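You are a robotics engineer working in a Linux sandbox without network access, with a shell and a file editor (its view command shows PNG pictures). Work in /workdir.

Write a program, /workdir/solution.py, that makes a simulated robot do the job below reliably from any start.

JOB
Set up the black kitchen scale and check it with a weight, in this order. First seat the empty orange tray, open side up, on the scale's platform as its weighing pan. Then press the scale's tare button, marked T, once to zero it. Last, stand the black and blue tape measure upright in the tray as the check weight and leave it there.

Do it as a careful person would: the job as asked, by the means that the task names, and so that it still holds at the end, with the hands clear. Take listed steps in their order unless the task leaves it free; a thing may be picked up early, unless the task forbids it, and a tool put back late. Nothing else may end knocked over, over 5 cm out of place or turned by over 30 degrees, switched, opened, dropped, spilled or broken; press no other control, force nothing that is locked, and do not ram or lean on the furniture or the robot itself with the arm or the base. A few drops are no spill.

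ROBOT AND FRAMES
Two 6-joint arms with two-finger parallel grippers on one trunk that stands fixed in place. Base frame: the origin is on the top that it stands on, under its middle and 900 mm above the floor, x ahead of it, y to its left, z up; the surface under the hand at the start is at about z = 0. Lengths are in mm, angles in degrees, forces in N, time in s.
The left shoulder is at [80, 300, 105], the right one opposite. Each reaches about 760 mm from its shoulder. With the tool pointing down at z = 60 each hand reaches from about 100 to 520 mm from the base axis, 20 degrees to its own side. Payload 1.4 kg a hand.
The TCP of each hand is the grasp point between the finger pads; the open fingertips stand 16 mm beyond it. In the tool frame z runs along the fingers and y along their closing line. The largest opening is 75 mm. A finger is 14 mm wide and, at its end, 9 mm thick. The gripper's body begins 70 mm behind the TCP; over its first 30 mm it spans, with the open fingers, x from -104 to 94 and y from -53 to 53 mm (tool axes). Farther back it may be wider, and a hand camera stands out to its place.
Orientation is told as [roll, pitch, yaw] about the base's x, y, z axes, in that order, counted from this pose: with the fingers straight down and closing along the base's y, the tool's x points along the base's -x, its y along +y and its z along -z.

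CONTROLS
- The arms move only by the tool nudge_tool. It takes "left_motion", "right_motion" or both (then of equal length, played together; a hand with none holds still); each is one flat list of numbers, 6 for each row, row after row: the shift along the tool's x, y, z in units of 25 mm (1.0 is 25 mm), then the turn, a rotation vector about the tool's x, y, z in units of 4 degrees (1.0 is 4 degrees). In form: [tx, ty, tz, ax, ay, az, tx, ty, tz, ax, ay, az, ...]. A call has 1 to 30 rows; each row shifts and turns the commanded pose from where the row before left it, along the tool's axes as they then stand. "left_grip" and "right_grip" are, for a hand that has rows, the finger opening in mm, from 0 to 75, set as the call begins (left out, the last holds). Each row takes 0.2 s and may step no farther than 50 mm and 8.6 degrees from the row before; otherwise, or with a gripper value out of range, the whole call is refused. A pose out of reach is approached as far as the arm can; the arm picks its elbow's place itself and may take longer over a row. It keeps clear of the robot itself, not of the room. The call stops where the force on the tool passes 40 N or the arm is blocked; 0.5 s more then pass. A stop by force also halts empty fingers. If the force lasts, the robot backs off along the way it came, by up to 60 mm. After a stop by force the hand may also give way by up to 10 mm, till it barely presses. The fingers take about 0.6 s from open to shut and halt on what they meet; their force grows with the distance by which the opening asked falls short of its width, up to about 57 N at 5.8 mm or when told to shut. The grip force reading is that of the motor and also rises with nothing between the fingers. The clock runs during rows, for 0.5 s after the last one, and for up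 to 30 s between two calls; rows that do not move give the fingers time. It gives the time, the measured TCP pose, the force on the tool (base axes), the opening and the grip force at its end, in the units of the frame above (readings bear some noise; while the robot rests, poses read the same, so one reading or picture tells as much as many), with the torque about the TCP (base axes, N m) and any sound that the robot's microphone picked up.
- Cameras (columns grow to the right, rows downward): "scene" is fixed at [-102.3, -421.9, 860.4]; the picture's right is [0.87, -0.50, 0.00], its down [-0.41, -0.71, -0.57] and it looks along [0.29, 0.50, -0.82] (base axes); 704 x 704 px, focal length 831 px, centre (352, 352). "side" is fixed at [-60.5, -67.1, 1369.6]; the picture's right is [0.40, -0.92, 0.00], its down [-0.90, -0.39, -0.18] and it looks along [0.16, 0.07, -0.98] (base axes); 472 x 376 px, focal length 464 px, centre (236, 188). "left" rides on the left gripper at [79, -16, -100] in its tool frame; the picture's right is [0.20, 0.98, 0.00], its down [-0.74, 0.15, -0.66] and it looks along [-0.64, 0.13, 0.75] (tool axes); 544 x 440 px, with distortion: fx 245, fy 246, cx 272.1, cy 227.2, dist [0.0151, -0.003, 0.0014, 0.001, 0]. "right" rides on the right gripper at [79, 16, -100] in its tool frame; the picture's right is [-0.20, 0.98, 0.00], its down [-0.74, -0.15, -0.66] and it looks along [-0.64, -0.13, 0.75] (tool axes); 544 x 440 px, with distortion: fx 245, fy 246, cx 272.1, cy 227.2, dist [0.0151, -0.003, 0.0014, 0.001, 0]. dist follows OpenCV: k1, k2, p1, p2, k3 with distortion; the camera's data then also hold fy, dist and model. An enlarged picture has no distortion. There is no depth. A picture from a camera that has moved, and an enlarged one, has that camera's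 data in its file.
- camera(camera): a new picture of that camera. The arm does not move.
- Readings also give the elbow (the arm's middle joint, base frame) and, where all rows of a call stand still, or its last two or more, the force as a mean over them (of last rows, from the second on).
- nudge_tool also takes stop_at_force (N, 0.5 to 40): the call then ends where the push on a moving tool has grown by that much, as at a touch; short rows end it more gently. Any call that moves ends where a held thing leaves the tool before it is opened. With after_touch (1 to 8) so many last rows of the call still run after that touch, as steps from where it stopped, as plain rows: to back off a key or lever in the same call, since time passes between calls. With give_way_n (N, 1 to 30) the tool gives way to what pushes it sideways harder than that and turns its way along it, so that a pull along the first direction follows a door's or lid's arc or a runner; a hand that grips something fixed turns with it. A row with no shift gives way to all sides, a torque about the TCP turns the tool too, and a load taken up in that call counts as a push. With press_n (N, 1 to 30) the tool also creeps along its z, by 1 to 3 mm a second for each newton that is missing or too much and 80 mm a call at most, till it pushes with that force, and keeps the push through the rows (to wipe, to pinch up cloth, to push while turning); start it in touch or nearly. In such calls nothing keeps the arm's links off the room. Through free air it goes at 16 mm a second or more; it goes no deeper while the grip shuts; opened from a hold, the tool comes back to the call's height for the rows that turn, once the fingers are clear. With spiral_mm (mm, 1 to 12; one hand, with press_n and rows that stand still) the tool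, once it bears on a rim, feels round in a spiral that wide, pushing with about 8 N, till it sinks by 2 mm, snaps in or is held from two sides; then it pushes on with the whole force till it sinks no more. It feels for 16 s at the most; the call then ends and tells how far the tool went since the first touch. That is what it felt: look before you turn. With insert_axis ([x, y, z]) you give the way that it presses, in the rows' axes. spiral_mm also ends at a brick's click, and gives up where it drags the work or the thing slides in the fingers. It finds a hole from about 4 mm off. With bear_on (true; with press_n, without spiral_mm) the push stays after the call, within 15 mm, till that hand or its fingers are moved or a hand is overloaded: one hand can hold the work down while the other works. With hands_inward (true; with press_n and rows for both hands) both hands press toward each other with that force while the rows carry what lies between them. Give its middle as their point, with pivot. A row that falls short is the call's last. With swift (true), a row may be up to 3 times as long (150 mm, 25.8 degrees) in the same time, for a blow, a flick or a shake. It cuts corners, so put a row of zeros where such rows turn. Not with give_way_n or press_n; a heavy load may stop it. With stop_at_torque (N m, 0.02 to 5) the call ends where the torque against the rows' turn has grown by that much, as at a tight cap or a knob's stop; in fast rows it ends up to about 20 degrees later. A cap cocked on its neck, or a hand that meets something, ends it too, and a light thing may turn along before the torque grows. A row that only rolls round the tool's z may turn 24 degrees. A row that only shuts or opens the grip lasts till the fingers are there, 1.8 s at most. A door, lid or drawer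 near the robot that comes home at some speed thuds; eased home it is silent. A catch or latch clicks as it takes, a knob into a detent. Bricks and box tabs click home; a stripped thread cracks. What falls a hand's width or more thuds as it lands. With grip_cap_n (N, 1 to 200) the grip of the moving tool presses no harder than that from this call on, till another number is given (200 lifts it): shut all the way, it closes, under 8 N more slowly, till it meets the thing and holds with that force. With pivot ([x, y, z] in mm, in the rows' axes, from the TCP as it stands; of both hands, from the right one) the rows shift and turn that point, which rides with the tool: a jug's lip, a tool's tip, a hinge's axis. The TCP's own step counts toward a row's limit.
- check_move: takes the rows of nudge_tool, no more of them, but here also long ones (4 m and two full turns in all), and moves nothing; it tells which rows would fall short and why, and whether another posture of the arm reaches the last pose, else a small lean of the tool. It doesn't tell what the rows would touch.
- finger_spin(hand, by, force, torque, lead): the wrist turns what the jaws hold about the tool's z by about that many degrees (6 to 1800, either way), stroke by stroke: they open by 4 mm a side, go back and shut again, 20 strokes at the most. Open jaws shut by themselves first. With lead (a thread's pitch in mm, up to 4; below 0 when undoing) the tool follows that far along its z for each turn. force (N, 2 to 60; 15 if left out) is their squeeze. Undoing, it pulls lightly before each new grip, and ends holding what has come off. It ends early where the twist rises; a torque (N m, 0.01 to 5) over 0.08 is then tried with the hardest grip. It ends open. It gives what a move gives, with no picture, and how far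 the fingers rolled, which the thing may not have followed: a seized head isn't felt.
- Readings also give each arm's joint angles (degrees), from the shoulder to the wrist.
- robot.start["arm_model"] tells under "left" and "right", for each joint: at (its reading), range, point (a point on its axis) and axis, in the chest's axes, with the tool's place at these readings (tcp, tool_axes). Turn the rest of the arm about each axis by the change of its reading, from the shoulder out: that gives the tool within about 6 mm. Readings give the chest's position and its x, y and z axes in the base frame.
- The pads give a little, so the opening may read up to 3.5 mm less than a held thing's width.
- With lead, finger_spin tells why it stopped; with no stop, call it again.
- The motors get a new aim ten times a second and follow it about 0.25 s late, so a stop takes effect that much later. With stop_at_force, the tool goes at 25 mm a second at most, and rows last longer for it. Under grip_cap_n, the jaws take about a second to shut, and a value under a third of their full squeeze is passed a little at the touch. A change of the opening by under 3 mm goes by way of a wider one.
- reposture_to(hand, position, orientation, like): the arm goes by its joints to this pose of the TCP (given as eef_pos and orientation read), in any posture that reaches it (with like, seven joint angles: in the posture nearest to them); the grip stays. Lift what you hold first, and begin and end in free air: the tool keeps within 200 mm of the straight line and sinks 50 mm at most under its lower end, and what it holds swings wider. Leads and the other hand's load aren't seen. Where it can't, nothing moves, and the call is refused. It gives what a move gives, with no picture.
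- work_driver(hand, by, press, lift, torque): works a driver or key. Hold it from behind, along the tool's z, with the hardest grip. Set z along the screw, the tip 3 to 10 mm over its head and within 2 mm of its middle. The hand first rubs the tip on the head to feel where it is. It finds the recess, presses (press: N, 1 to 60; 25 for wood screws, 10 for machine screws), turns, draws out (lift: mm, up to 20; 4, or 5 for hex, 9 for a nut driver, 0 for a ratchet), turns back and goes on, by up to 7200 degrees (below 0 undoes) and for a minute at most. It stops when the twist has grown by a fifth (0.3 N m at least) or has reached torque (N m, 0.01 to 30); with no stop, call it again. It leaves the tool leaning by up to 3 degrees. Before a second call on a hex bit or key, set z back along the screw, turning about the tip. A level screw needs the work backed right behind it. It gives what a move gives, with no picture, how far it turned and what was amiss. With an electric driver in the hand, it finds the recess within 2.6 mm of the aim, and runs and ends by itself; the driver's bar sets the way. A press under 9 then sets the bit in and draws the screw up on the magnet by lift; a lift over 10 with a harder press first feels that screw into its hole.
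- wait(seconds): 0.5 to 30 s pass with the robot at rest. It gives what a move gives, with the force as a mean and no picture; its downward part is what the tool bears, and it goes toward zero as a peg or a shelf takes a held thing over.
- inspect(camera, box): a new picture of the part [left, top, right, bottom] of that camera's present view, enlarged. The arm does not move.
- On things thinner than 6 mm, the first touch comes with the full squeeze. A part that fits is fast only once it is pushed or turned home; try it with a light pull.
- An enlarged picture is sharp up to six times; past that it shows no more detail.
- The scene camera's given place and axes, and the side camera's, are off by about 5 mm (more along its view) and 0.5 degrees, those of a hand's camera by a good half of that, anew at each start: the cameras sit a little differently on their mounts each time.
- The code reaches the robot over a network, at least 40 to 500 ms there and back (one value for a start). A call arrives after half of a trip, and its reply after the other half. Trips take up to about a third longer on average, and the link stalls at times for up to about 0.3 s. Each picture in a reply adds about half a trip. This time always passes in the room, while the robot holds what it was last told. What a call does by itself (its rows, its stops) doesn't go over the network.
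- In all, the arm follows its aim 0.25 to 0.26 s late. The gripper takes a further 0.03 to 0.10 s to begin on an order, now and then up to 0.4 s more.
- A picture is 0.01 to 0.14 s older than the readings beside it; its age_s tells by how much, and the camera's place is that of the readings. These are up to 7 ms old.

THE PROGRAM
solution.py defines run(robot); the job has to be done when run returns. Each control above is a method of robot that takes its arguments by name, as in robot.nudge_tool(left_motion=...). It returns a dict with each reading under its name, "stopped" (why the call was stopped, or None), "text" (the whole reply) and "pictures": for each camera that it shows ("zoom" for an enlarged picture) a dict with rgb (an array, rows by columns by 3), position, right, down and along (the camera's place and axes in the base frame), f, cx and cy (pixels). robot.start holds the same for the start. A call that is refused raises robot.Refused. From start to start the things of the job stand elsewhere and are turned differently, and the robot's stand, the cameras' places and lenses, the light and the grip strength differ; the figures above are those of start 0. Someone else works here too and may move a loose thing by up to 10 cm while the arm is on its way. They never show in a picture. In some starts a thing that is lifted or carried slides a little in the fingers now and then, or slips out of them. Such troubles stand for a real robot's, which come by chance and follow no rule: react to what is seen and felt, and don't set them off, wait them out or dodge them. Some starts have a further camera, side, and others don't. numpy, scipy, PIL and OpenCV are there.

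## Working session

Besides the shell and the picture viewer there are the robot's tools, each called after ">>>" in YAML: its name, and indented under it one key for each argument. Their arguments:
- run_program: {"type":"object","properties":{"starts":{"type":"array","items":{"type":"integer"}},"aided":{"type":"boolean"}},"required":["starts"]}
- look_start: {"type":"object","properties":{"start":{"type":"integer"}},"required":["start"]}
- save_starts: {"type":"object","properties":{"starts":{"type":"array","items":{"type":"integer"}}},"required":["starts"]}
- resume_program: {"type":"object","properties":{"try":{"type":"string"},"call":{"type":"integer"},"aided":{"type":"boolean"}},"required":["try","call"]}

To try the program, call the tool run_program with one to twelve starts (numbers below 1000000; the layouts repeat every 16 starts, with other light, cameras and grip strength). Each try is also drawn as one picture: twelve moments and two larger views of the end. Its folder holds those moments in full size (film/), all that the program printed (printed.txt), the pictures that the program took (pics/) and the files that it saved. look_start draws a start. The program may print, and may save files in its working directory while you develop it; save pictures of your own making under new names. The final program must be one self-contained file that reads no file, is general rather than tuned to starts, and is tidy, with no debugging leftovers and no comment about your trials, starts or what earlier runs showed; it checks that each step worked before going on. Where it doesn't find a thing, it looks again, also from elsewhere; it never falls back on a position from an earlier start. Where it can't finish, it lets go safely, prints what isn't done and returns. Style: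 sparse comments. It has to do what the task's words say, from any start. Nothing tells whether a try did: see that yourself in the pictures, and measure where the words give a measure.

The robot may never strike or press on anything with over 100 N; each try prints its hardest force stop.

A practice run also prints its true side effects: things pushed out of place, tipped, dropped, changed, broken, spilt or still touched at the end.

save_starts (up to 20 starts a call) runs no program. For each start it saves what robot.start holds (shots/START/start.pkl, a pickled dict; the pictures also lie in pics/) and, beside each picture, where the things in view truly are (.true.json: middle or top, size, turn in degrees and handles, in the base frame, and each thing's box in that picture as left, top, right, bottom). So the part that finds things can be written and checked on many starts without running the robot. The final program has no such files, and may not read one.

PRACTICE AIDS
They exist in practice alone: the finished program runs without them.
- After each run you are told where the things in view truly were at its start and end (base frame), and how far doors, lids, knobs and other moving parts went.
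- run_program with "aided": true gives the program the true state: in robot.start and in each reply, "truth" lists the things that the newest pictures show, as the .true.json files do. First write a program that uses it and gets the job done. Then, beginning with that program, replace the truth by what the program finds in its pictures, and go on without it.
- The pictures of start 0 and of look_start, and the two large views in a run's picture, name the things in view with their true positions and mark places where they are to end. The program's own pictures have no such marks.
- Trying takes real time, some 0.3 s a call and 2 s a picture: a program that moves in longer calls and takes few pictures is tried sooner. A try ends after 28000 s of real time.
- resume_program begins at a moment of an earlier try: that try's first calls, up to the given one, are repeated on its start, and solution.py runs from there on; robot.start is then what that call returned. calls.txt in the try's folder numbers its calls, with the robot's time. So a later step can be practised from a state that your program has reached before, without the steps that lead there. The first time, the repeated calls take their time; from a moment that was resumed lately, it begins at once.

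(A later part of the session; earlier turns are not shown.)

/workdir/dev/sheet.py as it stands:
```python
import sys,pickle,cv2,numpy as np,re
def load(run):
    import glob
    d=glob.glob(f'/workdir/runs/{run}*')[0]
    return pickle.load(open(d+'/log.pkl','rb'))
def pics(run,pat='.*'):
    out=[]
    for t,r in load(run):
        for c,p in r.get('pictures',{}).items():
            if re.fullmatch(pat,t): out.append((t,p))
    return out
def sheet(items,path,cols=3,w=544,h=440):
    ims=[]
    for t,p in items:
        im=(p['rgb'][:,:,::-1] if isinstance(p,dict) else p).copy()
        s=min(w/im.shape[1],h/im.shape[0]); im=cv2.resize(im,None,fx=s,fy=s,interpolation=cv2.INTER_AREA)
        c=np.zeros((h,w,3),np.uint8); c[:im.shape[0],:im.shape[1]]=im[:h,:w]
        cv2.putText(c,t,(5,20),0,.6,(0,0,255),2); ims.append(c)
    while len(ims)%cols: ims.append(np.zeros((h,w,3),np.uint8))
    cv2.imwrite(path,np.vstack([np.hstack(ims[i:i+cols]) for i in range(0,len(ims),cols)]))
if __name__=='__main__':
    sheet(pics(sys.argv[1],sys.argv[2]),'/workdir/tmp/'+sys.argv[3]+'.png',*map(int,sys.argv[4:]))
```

```bash
cd /workdir; cat dev/hook.py dev/build.py dev/replay.py dev/calls.py dev/shots.py dev/fits.py dev/t_plan.py; ls runs/008_start1; grep -v ' true ' runs/008_start1/notes.txt; echo; grep -v ' true ' runs/008_start0/notes.txt
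```

```text
import pickle, traceback, time as _time
_LOG, _TXT = [], []
np.set_printoptions(precision=1, suppress=True, linewidth=220)
_STATE = {'truth': {}, 't': 0.0}
def _fmt(a):
    if isinstance(a, Model): return a.name
    if isinstance(a, Fit):
        t = _STATE['truth'].get(_STATE.get('m')); e = ''
        return f'sup {a.support:.2f} len {a.length:.0f}/{a.marks:.0f} at {place(a.pose)} yaw {heading(a.pose):.1f} lean {lean(a.pose):.1f}'
    if isinstance(a, Plan): return f'hold {place(a.hold)} yaw {heading(a.hold @ DOWN):.0f} tilt {180 - lean(a.hold):.0f} gap {a.gap} seat {place(a.seat)} {heading(a.seat):.0f}'
    if isinstance(a, (float, np.floating)): return f'{a:.2f}'
    return str(a)
def note(*args):
    line = f'[{len(_LOG)}] ' + ' '.join(_fmt(a) for a in args if not isinstance(a, View) and a is not None)
    _TXT.append(line)
    if isinstance(args[-1], View):
        v, m, f = args[-1], args[2], args[4]
        im = v.rgb[:, :, ::-1].copy()
        cs, _ = cv2.findContours((v.depth < 1e4).astype(np.uint8), cv2.RETR_LIST, cv2.CHAIN_APPROX_NONE); cv2.drawContours(im, cs, -1, (255, 0, 255), 1)
        if f is not None:
            for p in m.parts:
                uv, _ = v.project(carry(f.pose, p.points), getattr(f, 'camera', None))
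                cv2.polylines(im, [np.round((uv[hull(uv)] - .5) * 8).astype(np.int32)], True, (0, 255, 0), 1, cv2.LINE_AA, 3)
        cv2.imwrite(f'fit_{len(_LOG):03d}_{len(_TXT):03d}_{args[0]}_{m.name[:4]}.jpg', im)
class _Robot:
    def __init__(s, robot):
        s._r, s.start, s.Refused = robot, robot.start, robot.Refused
        _LOG.append(('start', {}, dict(robot.start)))
    def __getattr__(s, name):
        def f(**k):
            r = getattr(s._r, name)(**k)
            _LOG.append((name, k, dict(r)))
            extra = [f'{a}: {b}' for a, b in r.items() if any(w in a for w in ('reach', 'sound', 'hear', 'short'))]
            if r.get('stopped') or extra: _TXT.append(f'[{len(_LOG)}] ! {r.get("stopped")} {extra}')
            if 'truth' in r and r.get('pictures'):
                th = r['truth']['things'] if isinstance(r['truth'], dict) else r['truth']
                _TXT.append(f'[{len(_LOG)}]    true ' + ' '.join(f"{o['name'][-7:]} {o.get('centre', o.get('top'))} {o.get('yaw')} {o.get('tilt', '')}" for o in th if o['name'] in ('printed tray', 'tape measure', 'kitchen scale pan')).replace('.0', ''))
            return r
        return f
_run = run
def run(robot):
    try:
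        _run(_Robot(robot))
    except Exception:
        _TXT.append(traceback.format_exc()); print(traceback.format_exc()[-600:])
    finally:
        pickle.dump(_LOG, open('log.pkl', 'wb')); open('notes.txt', 'w').write('\n'.join(_TXT) + '\n')
import sys
parts=['p1_geom.py','p2_vision.py','p3_motion.py','p4_job.py']
import os
src='\n'.join(open('/workdir/dev/'+p).read() for p in parts if os.path.exists('/workdir/dev/'+p))
open('/workdir/dev/sol.py','w').write(src)
for extra in sys.argv[1:]: src+='\n'+open('/workdir/dev/'+extra).read()
open('/workdir/solution.py','w').write(src)
"""cell=replay(run, upto): runs the program on logged replies; returns the cell when call number upto+1 is asked for"""
import sol,glob,pickle,sys
from vis import *
class Stop(BaseException): pass
def replay(run,upto=10**9,verbose=False):
    L=pickle.load(open(glob.glob(f'/workdir/runs/{run}*')[0]+'/log.pkl','rb')); box={}
    def note(*a):
        if verbose: print(f'[{R.i}]',*[x.name if isinstance(x,Model) else (f'sup {x.support:.2f} len {x.length:.0f}/{x.marks:.0f} {place(x.pose)} {heading(x.pose):.1f} {lean(x.pose):.1f}' if isinstance(x,Fit) else x) for x in a if not isinstance(x,(View,Plan))])
    sol.note=note
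    class R:
        start=L[0][2]; i=1
        class Refused(Exception): pass
        def __getattr__(s,name):
            def f(**k):
                if R.i>=min(upto,len(L)) or L[R.i][0]!=name: print('stop at',R.i,name); raise Stop
                R.i+=1; return L[R.i-1][2]
            return f
    init=sol.Cell.__init__
    def grab(s,r): init(s,r); box['c']=s
    sol.Cell.__init__=grab
    try: sol.run(R())
    except Stop: pass
    sol.Cell.__init__=init
    return box['c'],L
import sys,glob,pickle,numpy as np
np.set_printoptions(precision=1,suppress=True,linewidth=200)
L=pickle.load(open(glob.glob(f'/workdir/runs/{sys.argv[1]}*')[0]+'/log.pkl','rb'))
lo,hi=map(int,sys.argv[2].split('-'))
for i,(n,k,r) in enumerate(L):
    if lo<=i+1<=hi and 'time_s' in r:
        s='left' if 'left_motion' in k or k.get('hand')=='left' else 'right'
        m=np.reshape(k.get(s+'_motion',np.zeros(6)),(-1,6))
        print(i+1,s[0],'t',r['time_s'],'rows',len(m),m[:,:3].sum(0)*25,{a:b for a,b in k.items() if 'motion' not in a},'pos',r[s+'_eef_pos'],r[s+'_orientation'],'F',r[s+'_contact_force'],'gap',r[s+'_finger_gap'],r[s+'_gripper_force'],r['stopped'] or '')
import sys,glob,pickle
import sheet as S
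L=pickle.load(open(glob.glob(f'/workdir/runs/{sys.argv[1]}*')[0]+'/log.pkl','rb'))
lo,hi=map(int,sys.argv[2].split('-')); a=list(map(int,sys.argv[3:])) or [4,400,324]
S.sheet([(f'{i+1} {c}',p) for i,(n,k,r) in enumerate(L) if lo<=i+1<=hi for c,p in r.get('pictures',{}).items()],'/workdir/tmp/a.png',*a)
import sys,glob,cv2,os,re
import sheet as S
d=glob.glob(f'/workdir/runs/{sys.argv[1]}*')[0]
fs=[f for f in sorted(glob.glob(d+'/fit_*.jpg')) if re.search(sys.argv[2],os.path.basename(f))]
a=list(map(int,sys.argv[3:])) or [4,400,324]
S.sheet([(os.path.basename(f)[4:-4],cv2.imread(f)) for f in fs],'/workdir/tmp/a.png',*a)
import sol,sys
from vis import *
sol.note=lambda *a:None
class R:
    pass
def cell_for(i):
    s=pickle.load(open(f'../shots/{i}/start.pkl','rb')); tr=truth(json.load(open(f'../shots/{i}/pics/000_side.true.json'))['things'])
    r=R(); r.start=s; c=Cell(r); c.readings=dict(s)
    for side,sg in SIDES.items(): c.readings[side+'_joint angles']=[-55,-12,0,95,85,90,0]
    c.poses={m:tr[m.name] for m in (SCALE,TRAY,TAPE,JAR,GLUE_STICK)}; c.vacated={}
    return c
def show(p): return f'{p.arm.side} {p.score:.0f} hold {place(p.hold)} yaw {heading(p.hold @ DOWN):.0f} tilt {np.degrees(np.arcsin(-p.hold[2,0])):.0f} seat {heading(p.seat):.0f}'
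if __name__=='__main__':
  for i in range(16):
    c=cell_for(i); line=f'{i}'; t0=time.time()
    for m in (TRAY,TAPE):
        try: p=choose(c,m); line+=' | '+show(p); c.vacated[m]=c.poses[m]; c.poses[m]=c.poses[p.base]@p.seat
        except Setback as e: line+=f' | FAIL {len(plans(c,m,c.poses[m],seats(m)))}'
    print(line,f'{time.time()-t0:.1f}s')
calls.txt
film
film.png
fit_005_003_fixed_jar.jpg
fit_006_005_fixed_glue.jpg
fit_007_007_fixed_scal.jpg
fit_008_009_fixed_scal.jpg
fit_009_011_fixed_scal.jpg
fit_010_013_fixed_tray.jpg
fit_011_015_fixed_tape.jpg
fit_013_018_fixed_scal.jpg
fit_016_020_hand_scal.jpg
fit_016_021_hand_jar.jpg
fit_018_024_hand_tray.jpg
fit_018_025_hand_glue.jpg
fit_020_027_hand_tray.jpg
fit_020_028_hand_glue.jpg
fit_026_031_held_tray.jpg
fit_030_033_held_tray.jpg
fit_030_034_hand_scal.jpg
fit_038_037_hand_scal.jpg
fit_038_038_hand_tray.jpg
fit_038_039_hand_jar.jpg
fit_040_042_hand_scal.jpg
fit_040_043_hand_tray.jpg
fit_040_044_hand_jar.jpg
fit_043_048_hand_scal.jpg
fit_043_049_hand_jar.jpg
fit_045_051_hand_scal.jpg
fit_045_052_hand_jar.jpg
fit_050_057_hand_scal.jpg
fit_050_058_hand_tray.jpg
fit_050_059_hand_jar.jpg
fit_057_064_hand_tape.jpg
fit_057_065_search_tape.jpg
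fit_059_067_hand_tape.jpg
fit_065_070_held_tape.jpg
fit_070_072_held_tape.jpg
fit_070_073_hand_tray.jpg
fit_080_077_hand_scal.jpg
fit_080_078_hand_tray.jpg
fit_080_079_hand_tape.jpg
fit_080_080_hand_jar.jpg
log.pkl
notes.txt
pics
printed.txt
solution.py
[5] fixed scene jar 0.87 sup 0.99 len 165/0 at [ 466.6 -102.7   -0. ] yaw -8.4 lean 0.0
[6] fixed scene glue stick 0.79 sup 0.96 len 189/0 at [243.  186.5  -0. ] yaw 10.6 lean 0.0
[7] fixed scene scale 0.55 sup 0.11 len 19/47 at [449.4 311.3  -0. ] yaw -179.3 lean 0.0
[8] fixed scene scale 0.52 sup 0.41 len 204/0 at [ 300.5 -390.9    0. ] yaw 86.2 lean 0.1
[9] fixed scene scale 0.48 sup 0.38 len 164/0 at [-194.8  -53.7   -0. ] yaw 89.5 lean 0.0
[10] fixed scene tray 0.96 sup 1.00 len 332/0 at [250.6  63.2   0. ] yaw -0.6 lean 0.1
[11] fixed scene tape measure 0.82 sup 1.00 len 216/202 at [ 89.9 -78.9   0. ] yaw -37.0 lean 0.1
[13] fixed side scale 0.81 sup 0.89 len 629/163 at [479.8  21.4  -0. ] yaw -0.0 lean 0.3
[16] hand left scale 1.17 sup 0.96 len 554/176 at [480.5  23.6  -0. ] yaw -0.1 lean 0.1
[16] hand left jar 0.73 sup 1.00 len 195/0 at [ 463.9 -100.    -0.1] yaw -8.4 lean 0.1
[16] plan left tray 21.84 hold [ -0. -53.  30.] yaw -0 tilt 20 gap 32.0 seat [18.  0. 18.] -90
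[18] hand left tray 1.73 sup 0.97 len 484/0 at [242.3  61.2   0. ] yaw -0.5 lean 0.1
[18] hand left glue stick 2.93 sup 0.79 len 171/0 at [238.4 192.1  -0.1] yaw 10.6 lean 0.1
[20] hand left tray 0.26 sup 0.98 len 452/0 at [242.   62.1  -0. ] yaw -0.5 lean 0.1
[20] hand left glue stick 0.97 sup 0.87 len 73/0 at [236.6 191.3  -0.1] yaw 10.6 lean 0.0
[24] gripped 1.60 [ -0.3 -53.8  30. ]
[26] held left tray [-1.2  1.6  4.3] [2.6 0.1 0.3] sup 0.96 len 337/0 at [243.   61.6  55.3] yaw 0.7 lean 2.4
[30] held left tray [-0.6  1.3 -1.5] [-0.7 -0.6 -0.6] sup 0.99 len 348/0 at [496.6  22.5  60.3] yaw -90.9 lean 0.8
[30] hand left scale 0.93 sup 0.70 len 115/97 at [481.8  23.8  -0. ] yaw -0.3 lean 0.1
[33] set down False [ 6.9 -2.   1.1] [3.3, -1.5, 4.2]
[38] hand left scale 0.18 sup 0.94 len 454/172 at [481.3  23.5   0. ] yaw -0.2 lean 0.0
[38] hand left tray 0.76 sup 0.97 len 373/0 at [505.9  21.4  18.1] yaw -90.5 lean 0.0
[38] hand left jar 1.00 sup 1.00 len 189/0 at [463.4 -99.2  -0.1] yaw -8.4 lean 0.1
[38] tray [ 6.6 -2.   0. ] -90.30
[40] hand left scale 0.14 sup 0.95 len 446/172 at [481.1  24.1  -0. ] yaw -0.3 lean 0.1
[40] hand left tray 0.35 sup 0.98 len 376/0 at [505.6  21.7  18. ] yaw -90.6 lean 0.1
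[40] hand left jar 1.25 sup 1.00 len 190/0 at [463.1 -98.7  -0.1] yaw -8.4 lean 0.1
[41] digits 2
[43] hand left scale 0.20 sup 0.86 len 382/152 at [481.3  24.   -0. ] yaw -0.4 lean 0.1
[43] hand left jar 3.62 sup 0.95 len 148/0 at [468.4 -99.4  -0. ] yaw -8.5 lean 0.2
[45] hand left scale 0.50 sup 0.81 len 354/148 at [482.1  24.8  -0. ] yaw -0.9 lean 0.1
[45] hand left jar 2.23 sup 0.85 len 130/0 at [472.5 -99.4   0. ] yaw -8.6 lean 0.2
[46] above [ -4.8  -0.2 -10.3]
[47] ! None ['heard: click']
[47] pressed [394.  -26.1  65.5]
[50] hand left scale 0.81 sup 0.95 len 394/176 at [480.7  24.7  -0.1] yaw -0.7 lean 0.1
[50] hand left tray 0.23 sup 0.99 len 400/0 at [505.3  21.9  18. ] yaw -90.9 lean 0.1
[50] hand left jar 5.72 sup 1.00 len 192/0 at [467.6 -99.   -0.1] yaw -8.6 lean 0.1
[51] digits 1
[51] plan right tape measure 35.12 hold [ 0.  0. 42.] yaw 180 tilt 35 gap 68.0 seat [0. 0. 3.] -75
[57] hand right tape measure 0.85 sup 0.56 len 98/82 at [ 90.5 -81.1   0. ] yaw -36.6 lean 0.0
[57] search right tape measure 0.52 sup 0.63 len 83/82 at [ 87.7 -86.6   0. ] yaw -31.2 lean 0.0
[59] hand right tape measure 0.44 sup 0.67 len 136/70 at [ 87.9 -86.8   0. ] yaw -31.9 lean 0.0
[63] gripped 31.50 [ 1.2  0.8 42.1]
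[65] held right tape measure [ 6.5 -3.3  3.2] [ 0.4 -6.6 -2.8] sup 0.55 len 57/41 at [ 89.1 -86.4  53.7] yaw -33.8 lean 7.5
[70] held right tape measure [ 4.1 -3.7  2.4] [-0.5 -1.8 -1.6] sup 0.88 len 101/126 at [512.2  22.3  61.9] yaw -167.2 lean 1.6
[70] hand right tray 1.99 sup 1.00 len 281/0 at [506.9  21.7  18. ] yaw -89.8 lean 0.1
[73] ! stopped in row 4 (right hand): the force on the tool changed by as much as was asked; the commanded pose now lies on the row's line, as far along as the tool got []
[73] set down True [-5.  -3.   5.7] [-3.3, -2.6, -3.3]
[80] hand left scale 0.56 sup 0.96 len 467/172 at [481.4  25.7  -0.1] yaw -0.4 lean 0.1
[80] hand left tray 0.36 sup 0.94 len 301/0 at [506.3  22.5  18. ] yaw -90.5 lean 0.0
[80] hand left tape measure 1.53 sup 0.69 len 112/116 at [503.7  16.8  21. ] yaw -166.1 lean 0.0
[80] hand left jar 3.28 sup 1.00 len 187/0 at [465.6 -97.6  -0.1] yaw -8.7 lean 0.1
[80] tape [ 5.7 -2.6  3. ] 0.05

[5] fixed scene jar 0.84 sup 0.97 len 175/0 at [459.1 -45.1  -0. ] yaw 3.1 lean 0.0
[6] fixed scene glue stick 0.75 sup 0.93 len 167/0 at [230.8 236.9  -0. ] yaw 9.6 lean 0.1
[7] fixed scene scale 0.85 sup 0.86 len 496/144 at [481.1  76.1  -0. ] yaw 0.2 lean 0.2
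[8] fixed scene tray 0.94 sup 0.99 len 481/0 at [220.2 140.2  -0. ] yaw -172.5 lean 0.1
[9] fixed scene tape measure 0.67 sup 0.75 len 83/158 at [  61.  -121.7    0. ] yaw 47.6 lean 0.0
[12] hand left scale 3.35 sup 0.96 len 635/176 at [483.7  77.4  -0. ] yaw 0.6 lean 0.1
[12] hand left jar 0.99 sup 1.00 len 192/0 at [464.7 -45.9  -0.1] yaw 3.1 lean 0.1
[12] plan left tray 23.44 hold [ 0. 53. 30.] yaw 180 tilt 10 gap 32.0 seat [18.  0. 18.] 90
[14] hand left tray 1.08 sup 1.00 len 499/0 at [220.2 137.2   0.1] yaw -172.4 lean 0.1
[14] hand left glue stick 3.41 sup 0.86 len 180/0 at [234.5 243.4  -0.2] yaw 9.7 lean 0.1
[16] hand left tray 0.10 sup 0.99 len 477/0 at [220.  137.9   0. ] yaw -172.2 lean 0.0
[16] hand left glue stick 3.61 sup 0.75 len 178/0 at [235.2 245.6  -0.2] yaw 9.9 lean 0.1
[18] gripped 1.60 [-0.3 53.  30.1]
[20] held left tray [-0.2 -0.5  3. ] [ 2.3 -0.1  0.2] sup 0.98 len 349/0 at [219.9 137.6  55.2] yaw -172.0 lean 2.1
[24] held left tray [ 1.3 -1.   0.6] [ 0.4 -0.8 -0.3] sup 1.00 len 362/0 at [501.1  76.8  58.6] yaw 90.4 lean 0.9
[24] hand left scale 0.24 sup 0.79 len 203/105 at [483.  78.  -0.] yaw 0.2 lean 0.0
[27] ! stopped in row 3 (left hand): the force on the tool changed by as much as was asked; the commanded pose now lies on the row's line, as far along as the tool got []
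[27] set down True [-0.1 -1.3 14. ] [-4.1, 2.3, -1.2]
[28] SETBACK the left hand cannot get there
[29] ! None ['left hand out of reach, approached as far as the arm can: row 5 (row 5: joint 4 at its end (1 is at the shoulder); short by 10.0 mm and 0.0 degrees)']
[31] fixed scene scale 0.41 sup 0.36 len 59/18 at [612.9 295.4   0. ] yaw -91.5 lean 0.0
[32] fixed scene scale 0.42 sup 0.23 len 20/43 at [500.1 717.3   0. ] yaw 69.8 lean 0.0
[33] fixed scene tray 0.96 sup 0.94 len 249/0 at [513.8  90.1   0. ] yaw -90.6 lean 0.1
[34] fixed scene tape measure 0.68 sup 0.76 len 83/159 at [  61.  -121.7    0. ] yaw 47.6 lean 0.0
[36] fixed side scale 0.47 sup 0.42 len 191/0 at [ 361.8 -529.3    0. ] yaw 0.1 lean 0.0
[37] fixed side scale 0.41 sup 0.32 len 288/1 at [ 284.5 -309.1    0. ] yaw -91.5 lean 0.0
[38] fixed side scale 0.41 sup 0.07 len 44/4 at [-152.    50.2    0. ] yaw -38.4 lean 0.0
[42] fixed scene scale 0.49 sup 0.14 len 93/18 at [452.3 377.    0. ] yaw -132.6 lean 0.0
[43] fixed scene scale 0.36 sup 0.21 len 136/27 at [684.6 505.    0. ] yaw 177.7 lean 0.0
[45] fixed side scale 0.41 sup 0.32 len 288/1 at [ 284.6 -309.1    0. ] yaw -91.5 lean 0.0
[46] fixed side scale 0.47 sup 0.42 len 190/0 at [ 361.7 -529.3    0. ] yaw 0.1 lean 0.0
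[47] fixed side scale 0.41 sup 0.13 len 54/48 at [-173.2   58.2    0. ] yaw -68.2 lean 0.0
[49] search left scale 0.10 sup 0.31 len 202/14 at [688.4 -84.5   0. ] yaw 0.3 lean 0.1
[49] search left scale 0.10 sup 0.07 len 27/16 at [467.9 401.6  -0. ] yaw 132.3 lean 0.0
[49] search left scale 0.33 sup 0.34 len 197/29 at [680.5 -87.2  -2. ] yaw -2.9 lean 3.8
[49] search left scale 0.96 sup 0.09 len 38/16 at [459.9 413.1  -0.6] yaw 138.0 lean 2.1
[51] search left scale 3.38 sup 0.62 len 258/82 at [ 285.2 -267.3    0. ] yaw -91.9 lean 0.2
[55] hand right scale 10.96 sup 0.36 len 304/0 at [ 285.1 -273.7    0.1] yaw -91.4 lean 0.3
[55] search right scale 6.98 sup 0.71 len 410/53 at [ 268.5 -276.3   -0. ] yaw -1.9 lean 0.2
[55] SETBACK no way found to move the tray
[57] fixed scene scale 0.53 sup 0.76 len 136/0 at [ 305.2 -333.6   -0. ] yaw 179.7 lean 0.0
[58] fixed scene scale 0.48 sup 0.13 len 89/15 at [453.3 377.7   0. ] yaw -132.0 lean 0.0
[59] fixed scene scale 0.37 sup 0.19 len 128/17 at [684.4 504.1   0. ] yaw 175.6 lean 0.0
[60] fixed scene tray 0.95 sup 0.94 len 387/0 at [514.4  90.2   0. ] yaw 89.0 lean 0.2
[61] fixed scene tape measure 0.69 sup 0.77 len 88/158 at [  61.  -121.7    0. ] yaw 47.7 lean 0.0
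[63] fixed side scale 0.54 sup 0.74 len 222/0 at [ 309.  -304.8    0. ] yaw 177.2 lean 0.0
[64] fixed side scale 0.41 sup 0.09 len 39/26 at [-156.1   59.2    0. ] yaw -51.1 lean 0.0
[65] fixed side scale 0.33 sup 0.06 len 23/0 at [  85.7 -428.6    0. ] yaw -90.1 lean 0.0
[68] fixed scene scale 0.49 sup 0.13 len 88/15 at [452.6 377.6  -0. ] yaw -132.5 lean 0.0
[69] fixed scene scale 0.36 sup 0.22 len 142/27 at [684.3 505.3   0. ] yaw 177.9 lean 0.0
[71] fixed side scale 0.47 sup 0.41 len 190/0 at [ 362.  -529.3    0. ] yaw 0.1 lean 0.0
[72] fixed side scale 0.44 sup 0.27 len 244/0 at [ 310.7 -308.9   -0. ] yaw -90.1 lean 0.0
[73] fixed side scale 0.41 sup 0.12 len 52/44 at [-173.3   57.4    0. ] yaw -67.4 lean 0.0
[75] search left scale 0.17 sup 0.30 len 183/25 at [682.1 -79.   -0. ] yaw 0.0 lean 0.1
[75] search left scale 0.30 sup 0.28 len 55/20 at [730.1 612.   -0. ] yaw 15.9 lean 0.0
[75] search left scale 0.28 sup 0.12 len 47/12 at [473.  407.9  -0. ] yaw -130.0 lean 0.0
[75] search left scale 0.30 sup 0.32 len 180/36 at [674.5 -79.6  -2.3] yaw -1.9 lean 3.3
[75] search left scale 0.17 sup 0.28 len 51/23 at [734.8 614.3  -0.3] yaw 14.8 lean 2.9
[75] search left scale 5.19 sup 0.19 len 88/4 at [466.5 410.4   1. ] yaw -121.5 lean 21.8
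[77] search left scale 1.01 sup 0.62 len 265/86 at [ 284.  -265.4    0. ] yaw -91.8 lean 0.1
[81] hand right scale 14.41 sup 0.22 len 125/58 at [ 284.9 -282.1    0. ] yaw -95.8 lean 0.5
[81] search right scale 0.65 sup 0.68 len 454/39 at [ 264.5 -274.5   -0. ] yaw -1.7 lean 0.1
[81] SETBACK no way found to move the tray
```

```bash
cd /workdir/dev; python3 calls.py 008_start1 26-52; echo; python3 calls.py 008_start0 20-30; python3 calls.py 008_start1 60-80; python3 fits.py 008_start0 '_0(31|32|36|37|51|55)_' 4 400 324
```

```text
27 l t 42.5 rows 6 [-66.6  21.5  17.9] {} pos [308.3, 6.2, 88.6] [-4.4, -19.4, -30.7] F [0.3, -1.0, -0.8] gap 1.6 55.9 
28 l t 44.3 rows 6 [-44.9  55.4  10.3] {} pos [380.0, 11.5, 89.4] [-5.1, -21.5, -62.5] F [-1.5, 1.3, -1.4] gap 1.6 56.1 
29 l t 46.0 rows 5 [-12.5  60.3  -3.1] {} pos [441.5, 16.5, 93.1] [-4.8, -22.7, -89.0] F [-7.5, 3.9, -2.4] gap 1.6 56.2 
31 l t 47.7 rows 3 [13.   6.4 25.9] {} pos [444.9, 19.9, 61.6] [-4.8, -22.9, -88.7] F [4.3, -1.0, 0.5] gap 1.6 56.5 
32 l t 48.4 rows 1 [-1.7  0.6 -0.9] {} pos [445.5, 18.8, 62.5] [-4.3, -23.0, -88.9] F [5.0, -3.1, 0.6] gap 1.6 56.4 
33 l t 50.4 rows 7 [ 6.9  0.7 18.4] {'stop_at_force': 7} pos [451.6, 16.9, 48.2] [-2.1, -23.1, -89.7] F [3.3, -1.5, 4.2] gap 1.7 56.0 
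34 l t 52.0 rows 4 [0. 0. 0.] {'left_grip': 32.0} pos [447.7, 17.7, 44.9] [-3.2, -23.2, -89.4] F [2.4, -1.5, 0.9] gap 32.1 0.0 
35 l t 53.5 rows 5 [ -2.5  -0.8 -49.9] {} pos [449.3, 34.6, 90.7] [-3.5, -23.1, -88.9] F [-3.7, 0.9, -2.7] gap 32.1 0.0 
36 l t 56.0 rows 7 [  2.8 -32.1 -20.7] {'left_grip': 75.0} pos [418.3, 34.3, 113.4] [-5.8, -11.7, -41.1] F [0.9, -1.4, 0.1] gap 75.1 0.1 
37 l t 57.7 rows 6 [ -5.2 -20.9 -15.4] {} pos [411.3, 15.3, 130.1] [-2.6, -13.3, 1.1] F [-4.2, 3.1, -1.9] gap 75.1 0.0 
39 l t 59.4 rows 1 [-1.1 -1.  -3.4] {'left_grip': 75.0} pos [411.2, 15.3, 133.3] [-2.9, -13.6, 1.2] F [4.6, -3.1, 2.7] gap 75.1 0.0 
42 l t 61.8 rows 3 [ 57.5 -51.3  39. ] {'left_grip': 0.0} pos [367.6, -40.6, 80.8] [-2.8, -22.9, 0.6] F [-0.3, 0.8, -0.7] gap 0.0 39.1 
44 l t 63.4 rows 2 [-7.4  3.7 38.1] {} pos [388.9, -38.5, 51.3] [-3.3, -23.8, 1.5] F [1.6, -1.5, 1.8] gap 0.0 38.8 
46 l t 64.9 rows 1 [-0.4  1.2  2.3] {} pos [390.5, -37.2, 48.9] [-3.5, -23.5, 0.6] F [0.7, -1.6, 1.6] gap 0.0 39.1 
47 l t 68.1 rows 13 [-2.1 -0.  -4.5] {'stop_at_force': 8, 'after_touch': 3} pos [391.3, -34.4, 64.8] [-3.4, -23.5, 0.6] F [-0.3, 0.0, -1.8] gap 0.0 39.2 
48 l t 69.1 rows 2 [ 13.6  -3.5 -24.8] {} pos [369.2, -38.3, 83.7] [-3.3, -22.9, 0.0] F [3.4, -3.5, -0.6] gap 0.0 38.8 
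49 l t 70.6 rows 3 [-59.3  51.9 -35.5] {'left_grip': 75.0} pos [414.1, 17.2, 136.5] [-3.5, -14.1, 2.0] F [-4.9, 4.2, -3.5] gap 74.8 0.0 
52 l t 75.2 rows 8 [-26.2 268.6 -82.6] {} pos [376.0, 281.8, 206.2] [-4.7, -12.3, 23.5] F [3.4, -0.5, 2.5] gap 74.8 0.1 

21 l t 39.1 rows 6 [-72.3   1.1   7.9] {} pos [295.8, 73.4, 89.9] [-4.8, -8.6, -20.5] F [-3.1, 1.6, -1.7] gap 1.6 57.0 
22 l t 41.0 rows 6 [-60.9  40.2   6.8] {} pos [370.2, 70.1, 89.0] [-6.3, -10.9, -53.6] F [-4.6, 3.2, -2.5] gap 1.6 57.1 
23 l t 42.9 rows 6 [-27.7  67.6  -2.2] {} pos [444.1, 70.3, 89.4] [-5.5, -12.6, -85.6] F [-5.8, 3.2, -1.8] gap 1.6 56.9 
25 l t 45.1 rows 3 [ 7.7  2.5 24.4] {} pos [442.7, 72.4, 62.6] [-6.1, -12.5, -85.7] F [1.2, -1.8, 0.6] gap 1.6 56.6 
26 l t 46.1 rows 1 [-0.1  1.1 -1.8] {} pos [443.9, 73.1, 64.2] [-5.9, -13.7, -85.9] F [-1.9, 0.8, -1.8] gap 1.6 56.7 
27 l t 47.4 rows 7 [ 4.   1.1 20.4] {'stop_at_force': 7} pos [443.8, 72.0, 62.8] [-5.8, -13.7, -86.1] F [-4.1, 2.3, -1.2] gap 1.6 56.8 stopped in row 3 (left hand): the force on the tool changed by as much as was asked; the commanded pose now lies on the row's line, as far along as the tool got
28 l t 49.0 rows 4 [0. 0. 0.] {'left_grip': 32.0} pos [445.0, 71.0, 63.8] [-5.5, -13.9, -86.2] F [-5.2, 2.5, -0.3] gap 31.6 0.0 
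29 l t 50.7 rows 5 [ -9.7  -2.2 -49. ] {'left_grip': 32.0} pos [446.7, 74.6, 103.8] [-5.3, -14.0, -85.9] F [-4.5, 1.7, -1.2] gap 31.6 0.1 
60 r t 92.4 rows 1 [ 2.8  2.8 -2.7] {} pos [112.6, -102.0, 82.1] [1.5, -34.7, 145.6] F [-0.7, -2.0, -2.0] gap 67.8 0.0 
61 r t 93.2 rows 1 [ 1.7  1.8 -1.7] {} pos [113.9, -105.1, 82.7] [1.4, -34.4, 145.6] F [2.2, 0.7, -0.5] gap 67.8 0.0 
62 r t 95.7 rows 9 [-0.7 -0.8 50.2] {'stop_at_force': 14} pos [89.9, -89.2, 41.6] [1.4, -34.1, 145.4] F [2.7, 1.7, 0.1] gap 67.8 0.0 
63 r t 97.5 rows 4 [0. 0. 0.] {'right_grip': 0.0} pos [91.0, -89.1, 41.7] [1.4, -34.0, 145.3] F [-2.0, -0.1, 0.5] gap 31.5 55.6 
64 r t 99.2 rows 6 [-33.5   1.3 -49.7] {} pos [92.0, -90.5, 99.5] [1.9, -33.6, 145.1] F [-1.1, -0.3, -4.5] gap 31.5 56.1 
66 r t 102.5 rows 7 [  6.7 -99.  -74.4] {} pos [198.5, -65.2, 154.4] [1.8, -33.5, 107.7] F [-2.4, -1.7, -5.1] gap 31.5 56.0 
67 r t 104.3 rows 6 [ -18.9 -109.7    8.6] {} pos [304.1, -35.0, 155.6] [1.4, -33.6, 75.4] F [-3.2, -3.2, -4.9] gap 31.5 56.0 
68 r t 106.1 rows 6 [-59.  -81.5  43.6] {} pos [410.3, -4.9, 152.1] [1.5, -33.9, 43.0] F [-4.5, -3.3, -5.7] gap 31.5 55.7 
69 r t 107.9 rows 6 [-48.2 -28.5  93.3] {} pos [509.1, 20.7, 107.0] [0.9, -35.2, 11.6] F [-6.6, -5.4, -4.8] gap 31.5 56.5 
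71 r t 110.0 rows 4 [21.1 -8.9 24.5] {} pos [506.9, 8.2, 71.9] [-1.7, -33.3, 14.5] F [4.5, 3.8, -2.0] gap 31.5 55.9 
72 r t 110.7 rows 1 [-2.8  3.1 -1.3] {} pos [507.8, 11.5, 73.8] [-1.5, -34.1, 14.9] F [1.2, 1.4, -2.8] gap 31.5 55.9 
73 r t 112.0 rows 7 [11.7 -0.  16.8] {'stop_at_force': 7} pos [503.3, 9.2, 66.0] [-1.9, -32.9, 15.2] F [-3.3, -2.6, -3.3] gap 31.5 56.3 stopped in row 4 (right hand): the force on the tool changed by as much as was asked; the commanded pose now lies on the row's line, as far along as the tool got
74 r t 114.0 rows 4 [0. 0. 0.] {'right_grip': 68.0} pos [502.5, 8.0, 64.3] [-2.1, -32.6, 15.3] F [4.4, 2.6, 0.7] gap 67.5 0.1 
75 r t 115.6 rows 5 [  0.4  -1.  -50. ] {} pos [480.1, 5.1, 108.3] [-1.4, -34.1, 15.2] F [1.0, 2.1, -1.0] gap 67.5 0.0 
76 r t 118.9 rows 11 [  93.7 -259.1 -145.2] {} pos [366.6, -285.9, 194.6] [-1.3, -18.4, -10.3] F [2.9, 0.4, 2.1] gap 67.5 0.1 
77 r t 121.7 rows 11 [  78.7 -269.2  -27.2] {} pos [176.4, -471.1, 210.5] [-1.3, -10.7, -55.0] F [-0.3, -1.9, 2.5] gap 67.5 0.1 
78 l t 124.3 rows 8 [ -14.7 -266.5   27.5] {'left_grip': 75.0} pos [374.9, 284.0, 204.0] [-4.9, -11.9, 22.8] F [-4.0, -0.4, -3.4] gap 74.8 0.1 
79 l t 126.5 rows 8 [  40.6 -270.4   80.5] {} pos [412.0, 11.9, 133.0] [-3.1, -13.5, 1.1] F [-5.6, 4.9, -3.5] gap 74.8 0.0 
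```

View /workdir/tmp/a.png

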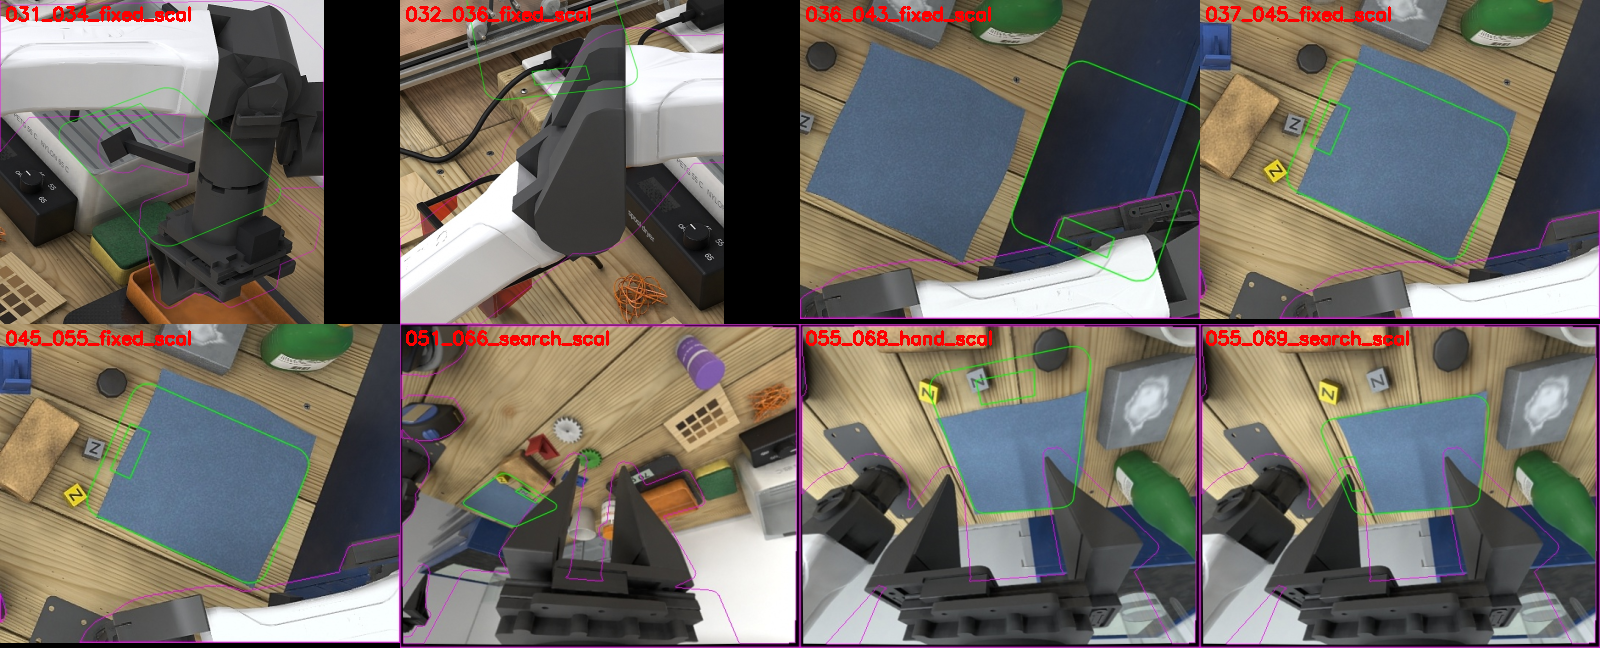

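```bash
cd /workdir/dev; cat t_scene.py; python3 - <<'E'
import pickle,json
L=pickle.load(open('/workdir/runs/008_start1/log.pkl','rb'))
print(L[46][2]['text'][:900])
th=L[0][2]['truth']; th=th['things'] if isinstance(th,dict) else th
for o in th:
    if 'scale' in o['name'] or 'tray' in o['name'] or 'tape' in o['name'] or 'button' in o['name']: print({k:v for k,v in o.items() if k!='box'})
print([o['name'] for o in th])
E
python3 shots.py 008_start1 4-4 1 900 900
```

```text
from vis import *
cam=sys.argv[1]; ims=[]
for i in range(int(sys.argv[2]),int(sys.argv[3])):
    s=pickle.load(open(f'../shots/{i}/start.pkl','rb')); tr=truth(json.load(open(f'../shots/{i}/pics/000_side.true.json'))['things'])
    t0=time.time(); v=View(s['pictures'][cam]).behind(robot_pieces(s),4); items=[]; line=f'{i:2d}'
    for m in [eval(a) for a in sys.argv[4:]] or (SCALE,TRAY,TAPE):
        c=sorted([match(v,m,shift(*sp),45,range(0,m.symmetry,12)) for sp in likely_spots(v,m)],key=lambda a:-a[0])
        if not c: line+=' | none'; continue
        f=fit_fixed(v,m,c[0][1]); items.append((m,f.pose))
        dy=(heading(f.pose)-heading(tr[m.name])+m.symmetry/2)%m.symmetry-m.symmetry/2
        line+=f" | {c[0][0]:.2f} ({c[1][0] if len(c)>1 else 0:.2f}) sup {f.support:.2f} len {f.length:3.0f} d {place(f.pose)[0]-place(tr[m.name])[0]:4.0f} {place(f.pose)[1]-place(tr[m.name])[1]:4.0f} {dy:5.1f}"
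    print(line,f'{time.time()-t0:.1f}s',end='\n' if len(sys.argv)!=5 or i%2 else ' '); ims.append((str(i),draw(v,items)))
pickle.dump(ims,open('/workdir/tmp/ims.pkl','wb'))
time_s: 68.1
left_eef_pos: [391.3, -34.4, 64.8]
left_orientation: [-3.4, -23.5, 0.6]
left_contact_force: [-0.3, 0.0, -1.8]
left_ft_torque: [-0.03, -0.06, 0.02]
left_finger_gap: 0.0
left_gripper_force: 39.2
left_joint angles: [46.8, 34.7, 0.0, 73.0, 53.4, 104.6, 44.2]
left_elbow: [176.2, 178.3, 323.0]
right_eef_pos: [177.6, -469.7, 206.2]
right_orientation: [-0.1, -12.0, -55.2]
right_contact_force: [1.3, -1.2, 1.5]
right_ft_torque: [0.04, 0.0, 0.02]
right_finger_gap: 74.9
right_gripper_force: 0.1
right_joint angles: [-55.2, -12.4, 0.0, 95.9, 84.6, 90.1, 0.0]
right_elbow: [40.5, -272.4, 363.3]
left joints allow a turn about the tool's z of: [170.0, -70.0]
a touch in row 8; it went on from row 11
chest position: [-0.1, 0.1, 104.9]
chest axes: [[1.0, 0.0, 0.0], [0.0, 1.0, 0.0], [0.0, 0.0, 1.0]]
heard: click
{'name': 'printed tray', 'centre': [240.0, 59.0, 15.0], 'size': [150.0, 110.0, 30.0], 'yaw': 0.0, 'tilt': 0, 'foot_top_z': [0.0, 30.0]}
{'name': 'kitchen scale pan', 'top': [498.0, 20.0, 18.0], 'size': [146.0, 140.0], 'yaw': -90.0}
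{'name': 'kitchen scale tare button', 'centre': [394.0, -35.0, 19.0], 'handles': [[394.0, -35.0, 21.0]], 'moves': 'slides', 'axis': [0.0, 0.0, -1.0], 'now': -0.0, 'shut_open': [0.0, 2.0]}
{'name': 'tape measure', 'centre': [82.0, -82.0, 33.0], 'size': [72.0, 32.0, 67.0], 'yaw': -35.0, 'tilt': 1, 'foot_top_z': [0.0, 67.0]}
{'name': 'dryer start button', 'centre': [435.0, 380.0, 53.0], 'handles': [[435.0, 380.0, 55.0]], 'moves': 'slides', 'axis': [0.0, 0.0, -1.0], 'now': -0.0, 'shut_open': [0.0, 2.0]}
['printed tray', 'kitchen scale pan', 'kitchen scale tare button', 'tape measure', 'dryer heat dial', 'dryer start button', 'printed block', 'failed print', 'printed knob', 'printed cup', 'glass cleaner bottle', 'spool dryer', 'cleaning cloth', 'glass cleaner bottle trigger', 'printed cube', 'pair of laser goggles']
```

View /workdir/tmp/a.png

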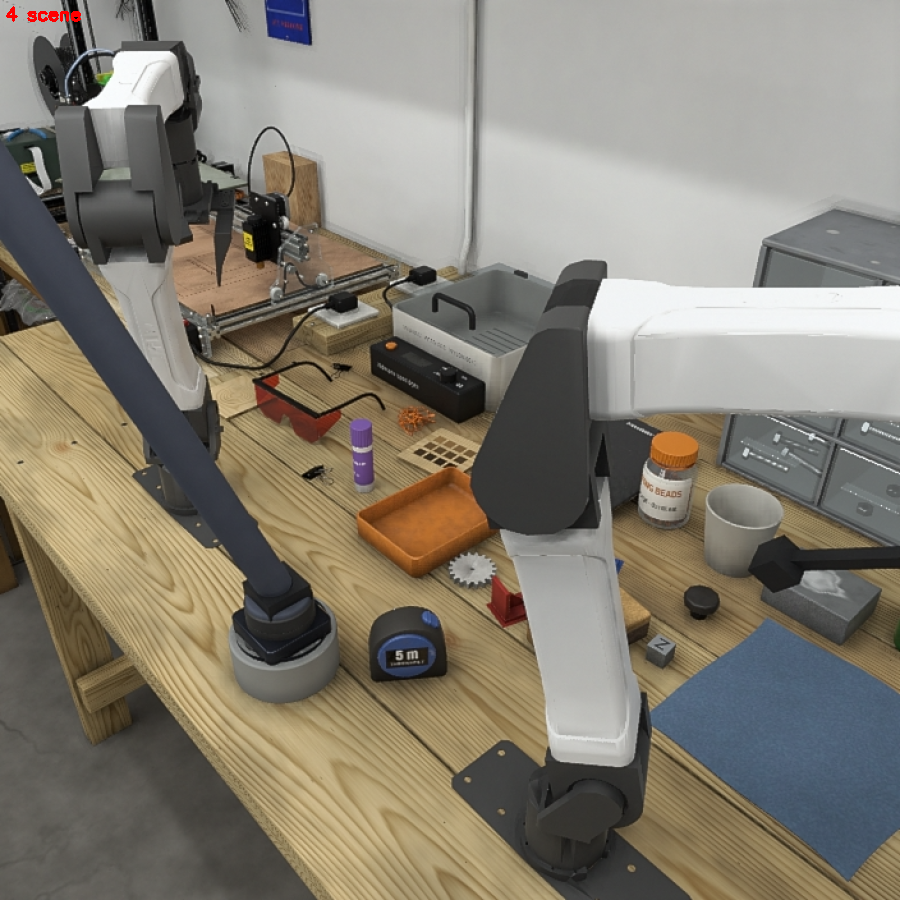

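```bash
cd /workdir/dev; cat vis.py; python3 - <<'E'
import pickle,numpy as np
np.set_printoptions(precision=2,suppress=True)
for i in range(32):
    s=pickle.load(open(f'../shots/{i}/start.pkl','rb')); p=s['pictures']
    print(i,np.round(p['scene']['position']),round(p['scene']['f']),p['scene']['rgb'].shape[:2],np.round(p['side']['position']) if 'side' in p else None, np.round(s['left_eef_pos']), np.round(s['right_eef_pos']))
E
```

```text
import pickle,json,glob,sys,time
from sol import *
import sheet as S
np.set_printoptions(precision=1,suppress=True,linewidth=200)
def q_of(r,side):
    a=r[side+'_joint angles']; s=SIDES[side]
    return np.array([-s*a[0],a[1],a[3],a[4],s*(a[5]-90),s*a[6]])
def robot_pieces(r,own=None):
    out=list(MAST)
    for side in SIDES:
        q=q_of(r,side); T=forward(side,q); g=r[side+'_finger_gap']
        out+=moved(T,finger_pieces(g)+palm_pieces(side,g)+([] if own==side else camera_pieces(side)))+link_pieces(side,q)
    return out
def draw(view,items,cam=None,mask=True):
    im=view.rgb[:,:,::-1].copy()
    if mask:
        cs,_=cv2.findContours((view.depth<1e4).astype(np.uint8),cv2.RETR_LIST,cv2.CHAIN_APPROX_NONE); cv2.drawContours(im,cs,-1,(255,0,255),1)
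    for model,pose in items:
        for p in model.parts:
            uv,_=view.project(carry(pose,p.points),cam); cv2.polylines(im,[np.round((uv[hull(uv)]-.5)*8).astype(np.int32)],True,(0,255,0) if p.facing is None else (0,255,255),1,cv2.LINE_AA,3)
    return im
def truth(things):
    T={o['name']:o for o in things}; out={}
    if 'printed tray' in T: o=T['printed tray']; out['tray']=shift(*o['centre'])@turn('z',o['yaw'])@shift(z=-15)
    if 'tape measure' in T: o=T['tape measure']; out['tape measure']=shift(*o['centre'])@turn('z',o['yaw'])@shift(z=-33)
    if 'kitchen scale pan' in T: out['jar']=shift(*T['kitchen scale pan']['top'])@shift(-38,-120,-18); out['glue stick']=shift(*T['kitchen scale pan']['top'])@shift(-268,160,-18)
    if 'kitchen scale pan' in T: o=T['kitchen scale pan']; out['scale']=shift(*(o['top']-place(PLATFORM)))
    return out
0 [-102. -422.  860.] 831 (704, 704) [ -60.  -67. 1370.] [399. 297. 125.] [ 389. -219.  131.]
1 [-274. -536.  626.] 676 (704, 704) [  44.   78. 1001.] [399. 298. 132.] [ 398. -297.  131.]
2 [-91. 396. 845.] 760 (704, 704) [  43. -264.  949.] [399. 298. 124.] [ 399. -298.  131.]
3 [-324.  600. 1076.] 928 (704, 704) [ 186.  -66. 1010.] [399. 297. 132.] [ 388. -220.  131.]
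4 [-262. -596.  615.] 706 (704, 704) [-109.  228. 1354.] [398. 297. 136.] [ 389. -219.  131.]
5 [-237. -607. 1090.] 967 (704, 704) [  98.   10. 1018.] [399. 298. 130.] [ 390. -219.  131.]
6 [-251. -553.  618.] 754 (704, 704) [ 183. -310.  963.] [398. 297. 132.] [ 387. -219.  131.]
7 [-858. -422.  898.] 925 (704, 704) [-114.  -56. 1086.] [307. 298. 131.] [ 158. -540.  131.]
8 [ 212. -479.  825.] 625 (704, 704) [-19. 133. 967.] [399. 297. 132.] [ 388. -220.  131.]
9 [-218.  542. 1129.] 967 (704, 704) [ 167.  -55. 1001.] [398. 298. 137.] [ 397. -297.  132.]
10 [ 209. -484.  858.] 600 (704, 704) [ 48. 318. 973.] [400. 298. 115.] [ 388. -219.  131.]
11 [ 317. -521.  823.] 643 (704, 704) [143. 182. 990.] [400. 297. 112.] [ 306. -297.  131.]
12 [-332.  383.  751.] 813 (704, 704) [ 197.   92. 1030.] [400. 297. 118.] [ 307. -297.  131.]
13 [-156. -563. 1160.] 967 (704, 704) [-118.   30. 1339.] [398. 297. 128.] [ 389. -218.  131.]
14 [-345. -497.  638.] 921 (704, 704) [  99.  130. 1026.] [397. 297. 133.] [ 389. -219.  131.]
15 [-292.  605.  619.] 570 (704, 704) [-102.   -6. 1011.] [399. 297. 126.] [ 398. -298.  131.]
16 [-168. -444.  813.] 873 (704, 704) [-65. 193. 998.] [399. 298. 125.] [ 389. -219.  131.]
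17 [-160.  460.  786.] 699 (704, 704) [ 136. -198.  993.] [399. 298. 132.] [ 398. -298.  131.]
18 [-230. -547.  629.] 618 (704, 704) [ 106. -130.  993.] [399. 298. 124.] [ 399. -298.  131.]
19 [ 59. 746. 605.] 750 (704, 704) [ 49. 126. 995.] [399. 297. 132.] [ 388. -219.  131.]
20 [-376. -770.  929.] 967 (704, 704) [ 128.  -60. 1040.] [398. 297. 136.] [ 389. -219.  131.]
21 [-212.  418.  817.] 688 (704, 704) [  45. -336. 1305.] [399. 298. 131.] [ 390. -219.  131.]
22 [-249. -508.  674.] 960 (704, 704) [ 142.  -64. 1028.] [398. 297. 132.] [ 387. -220.  131.]
23 [ -106. -1112.  1012.] 914 (704, 704) [ 129. -211. 1140.] [308. 297. 131.] [ 159. -540.  131.]
24 [-381.  794.  863.] 938 (704, 704) [199. -75. 997.] [399. 297. 132.] [ 388. -220.  131.]
25 [ 607. -488.  722.] 851 (704, 704) [141.  67. 998.] [398. 297. 137.] [ 397. -297.  132.]
26 [-155.  446.  844.] 667 (704, 704) [ 144. -206.  997.] [399. 298. 115.] [ 389. -219.  131.]
27 [-498.  397. 1047.] 967 (704, 704) [ 185. -335.  943.] [400. 298. 112.] [ 306. -298.  131.]
28 [-333.  339.  777.] 876 (704, 704) [ -41. -203.  981.] [399. 297. 118.] [ 307. -298.  130.]
29 [-230. -528. 1152.] 967 (704, 704) [  67.  158. 1012.] [399. 297. 128.] [ 389. -219.  131.]
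30 [-303. -555.  610.] 688 (704, 704) [  31.   16. 1377.] [397. 297. 132.] [ 389. -219.  131.]
31 [-259. -498.  763.] 813 (704, 704) [  69.  153. 1033.] [399. 297. 126.] [ 398. -298.  131.]
```

```bash
cd /workdir/dev; python3 fits.py 008_start1 '_0(57|59|65|70|80)_.*tape' 3 544 440
```

```text
(no output)
```

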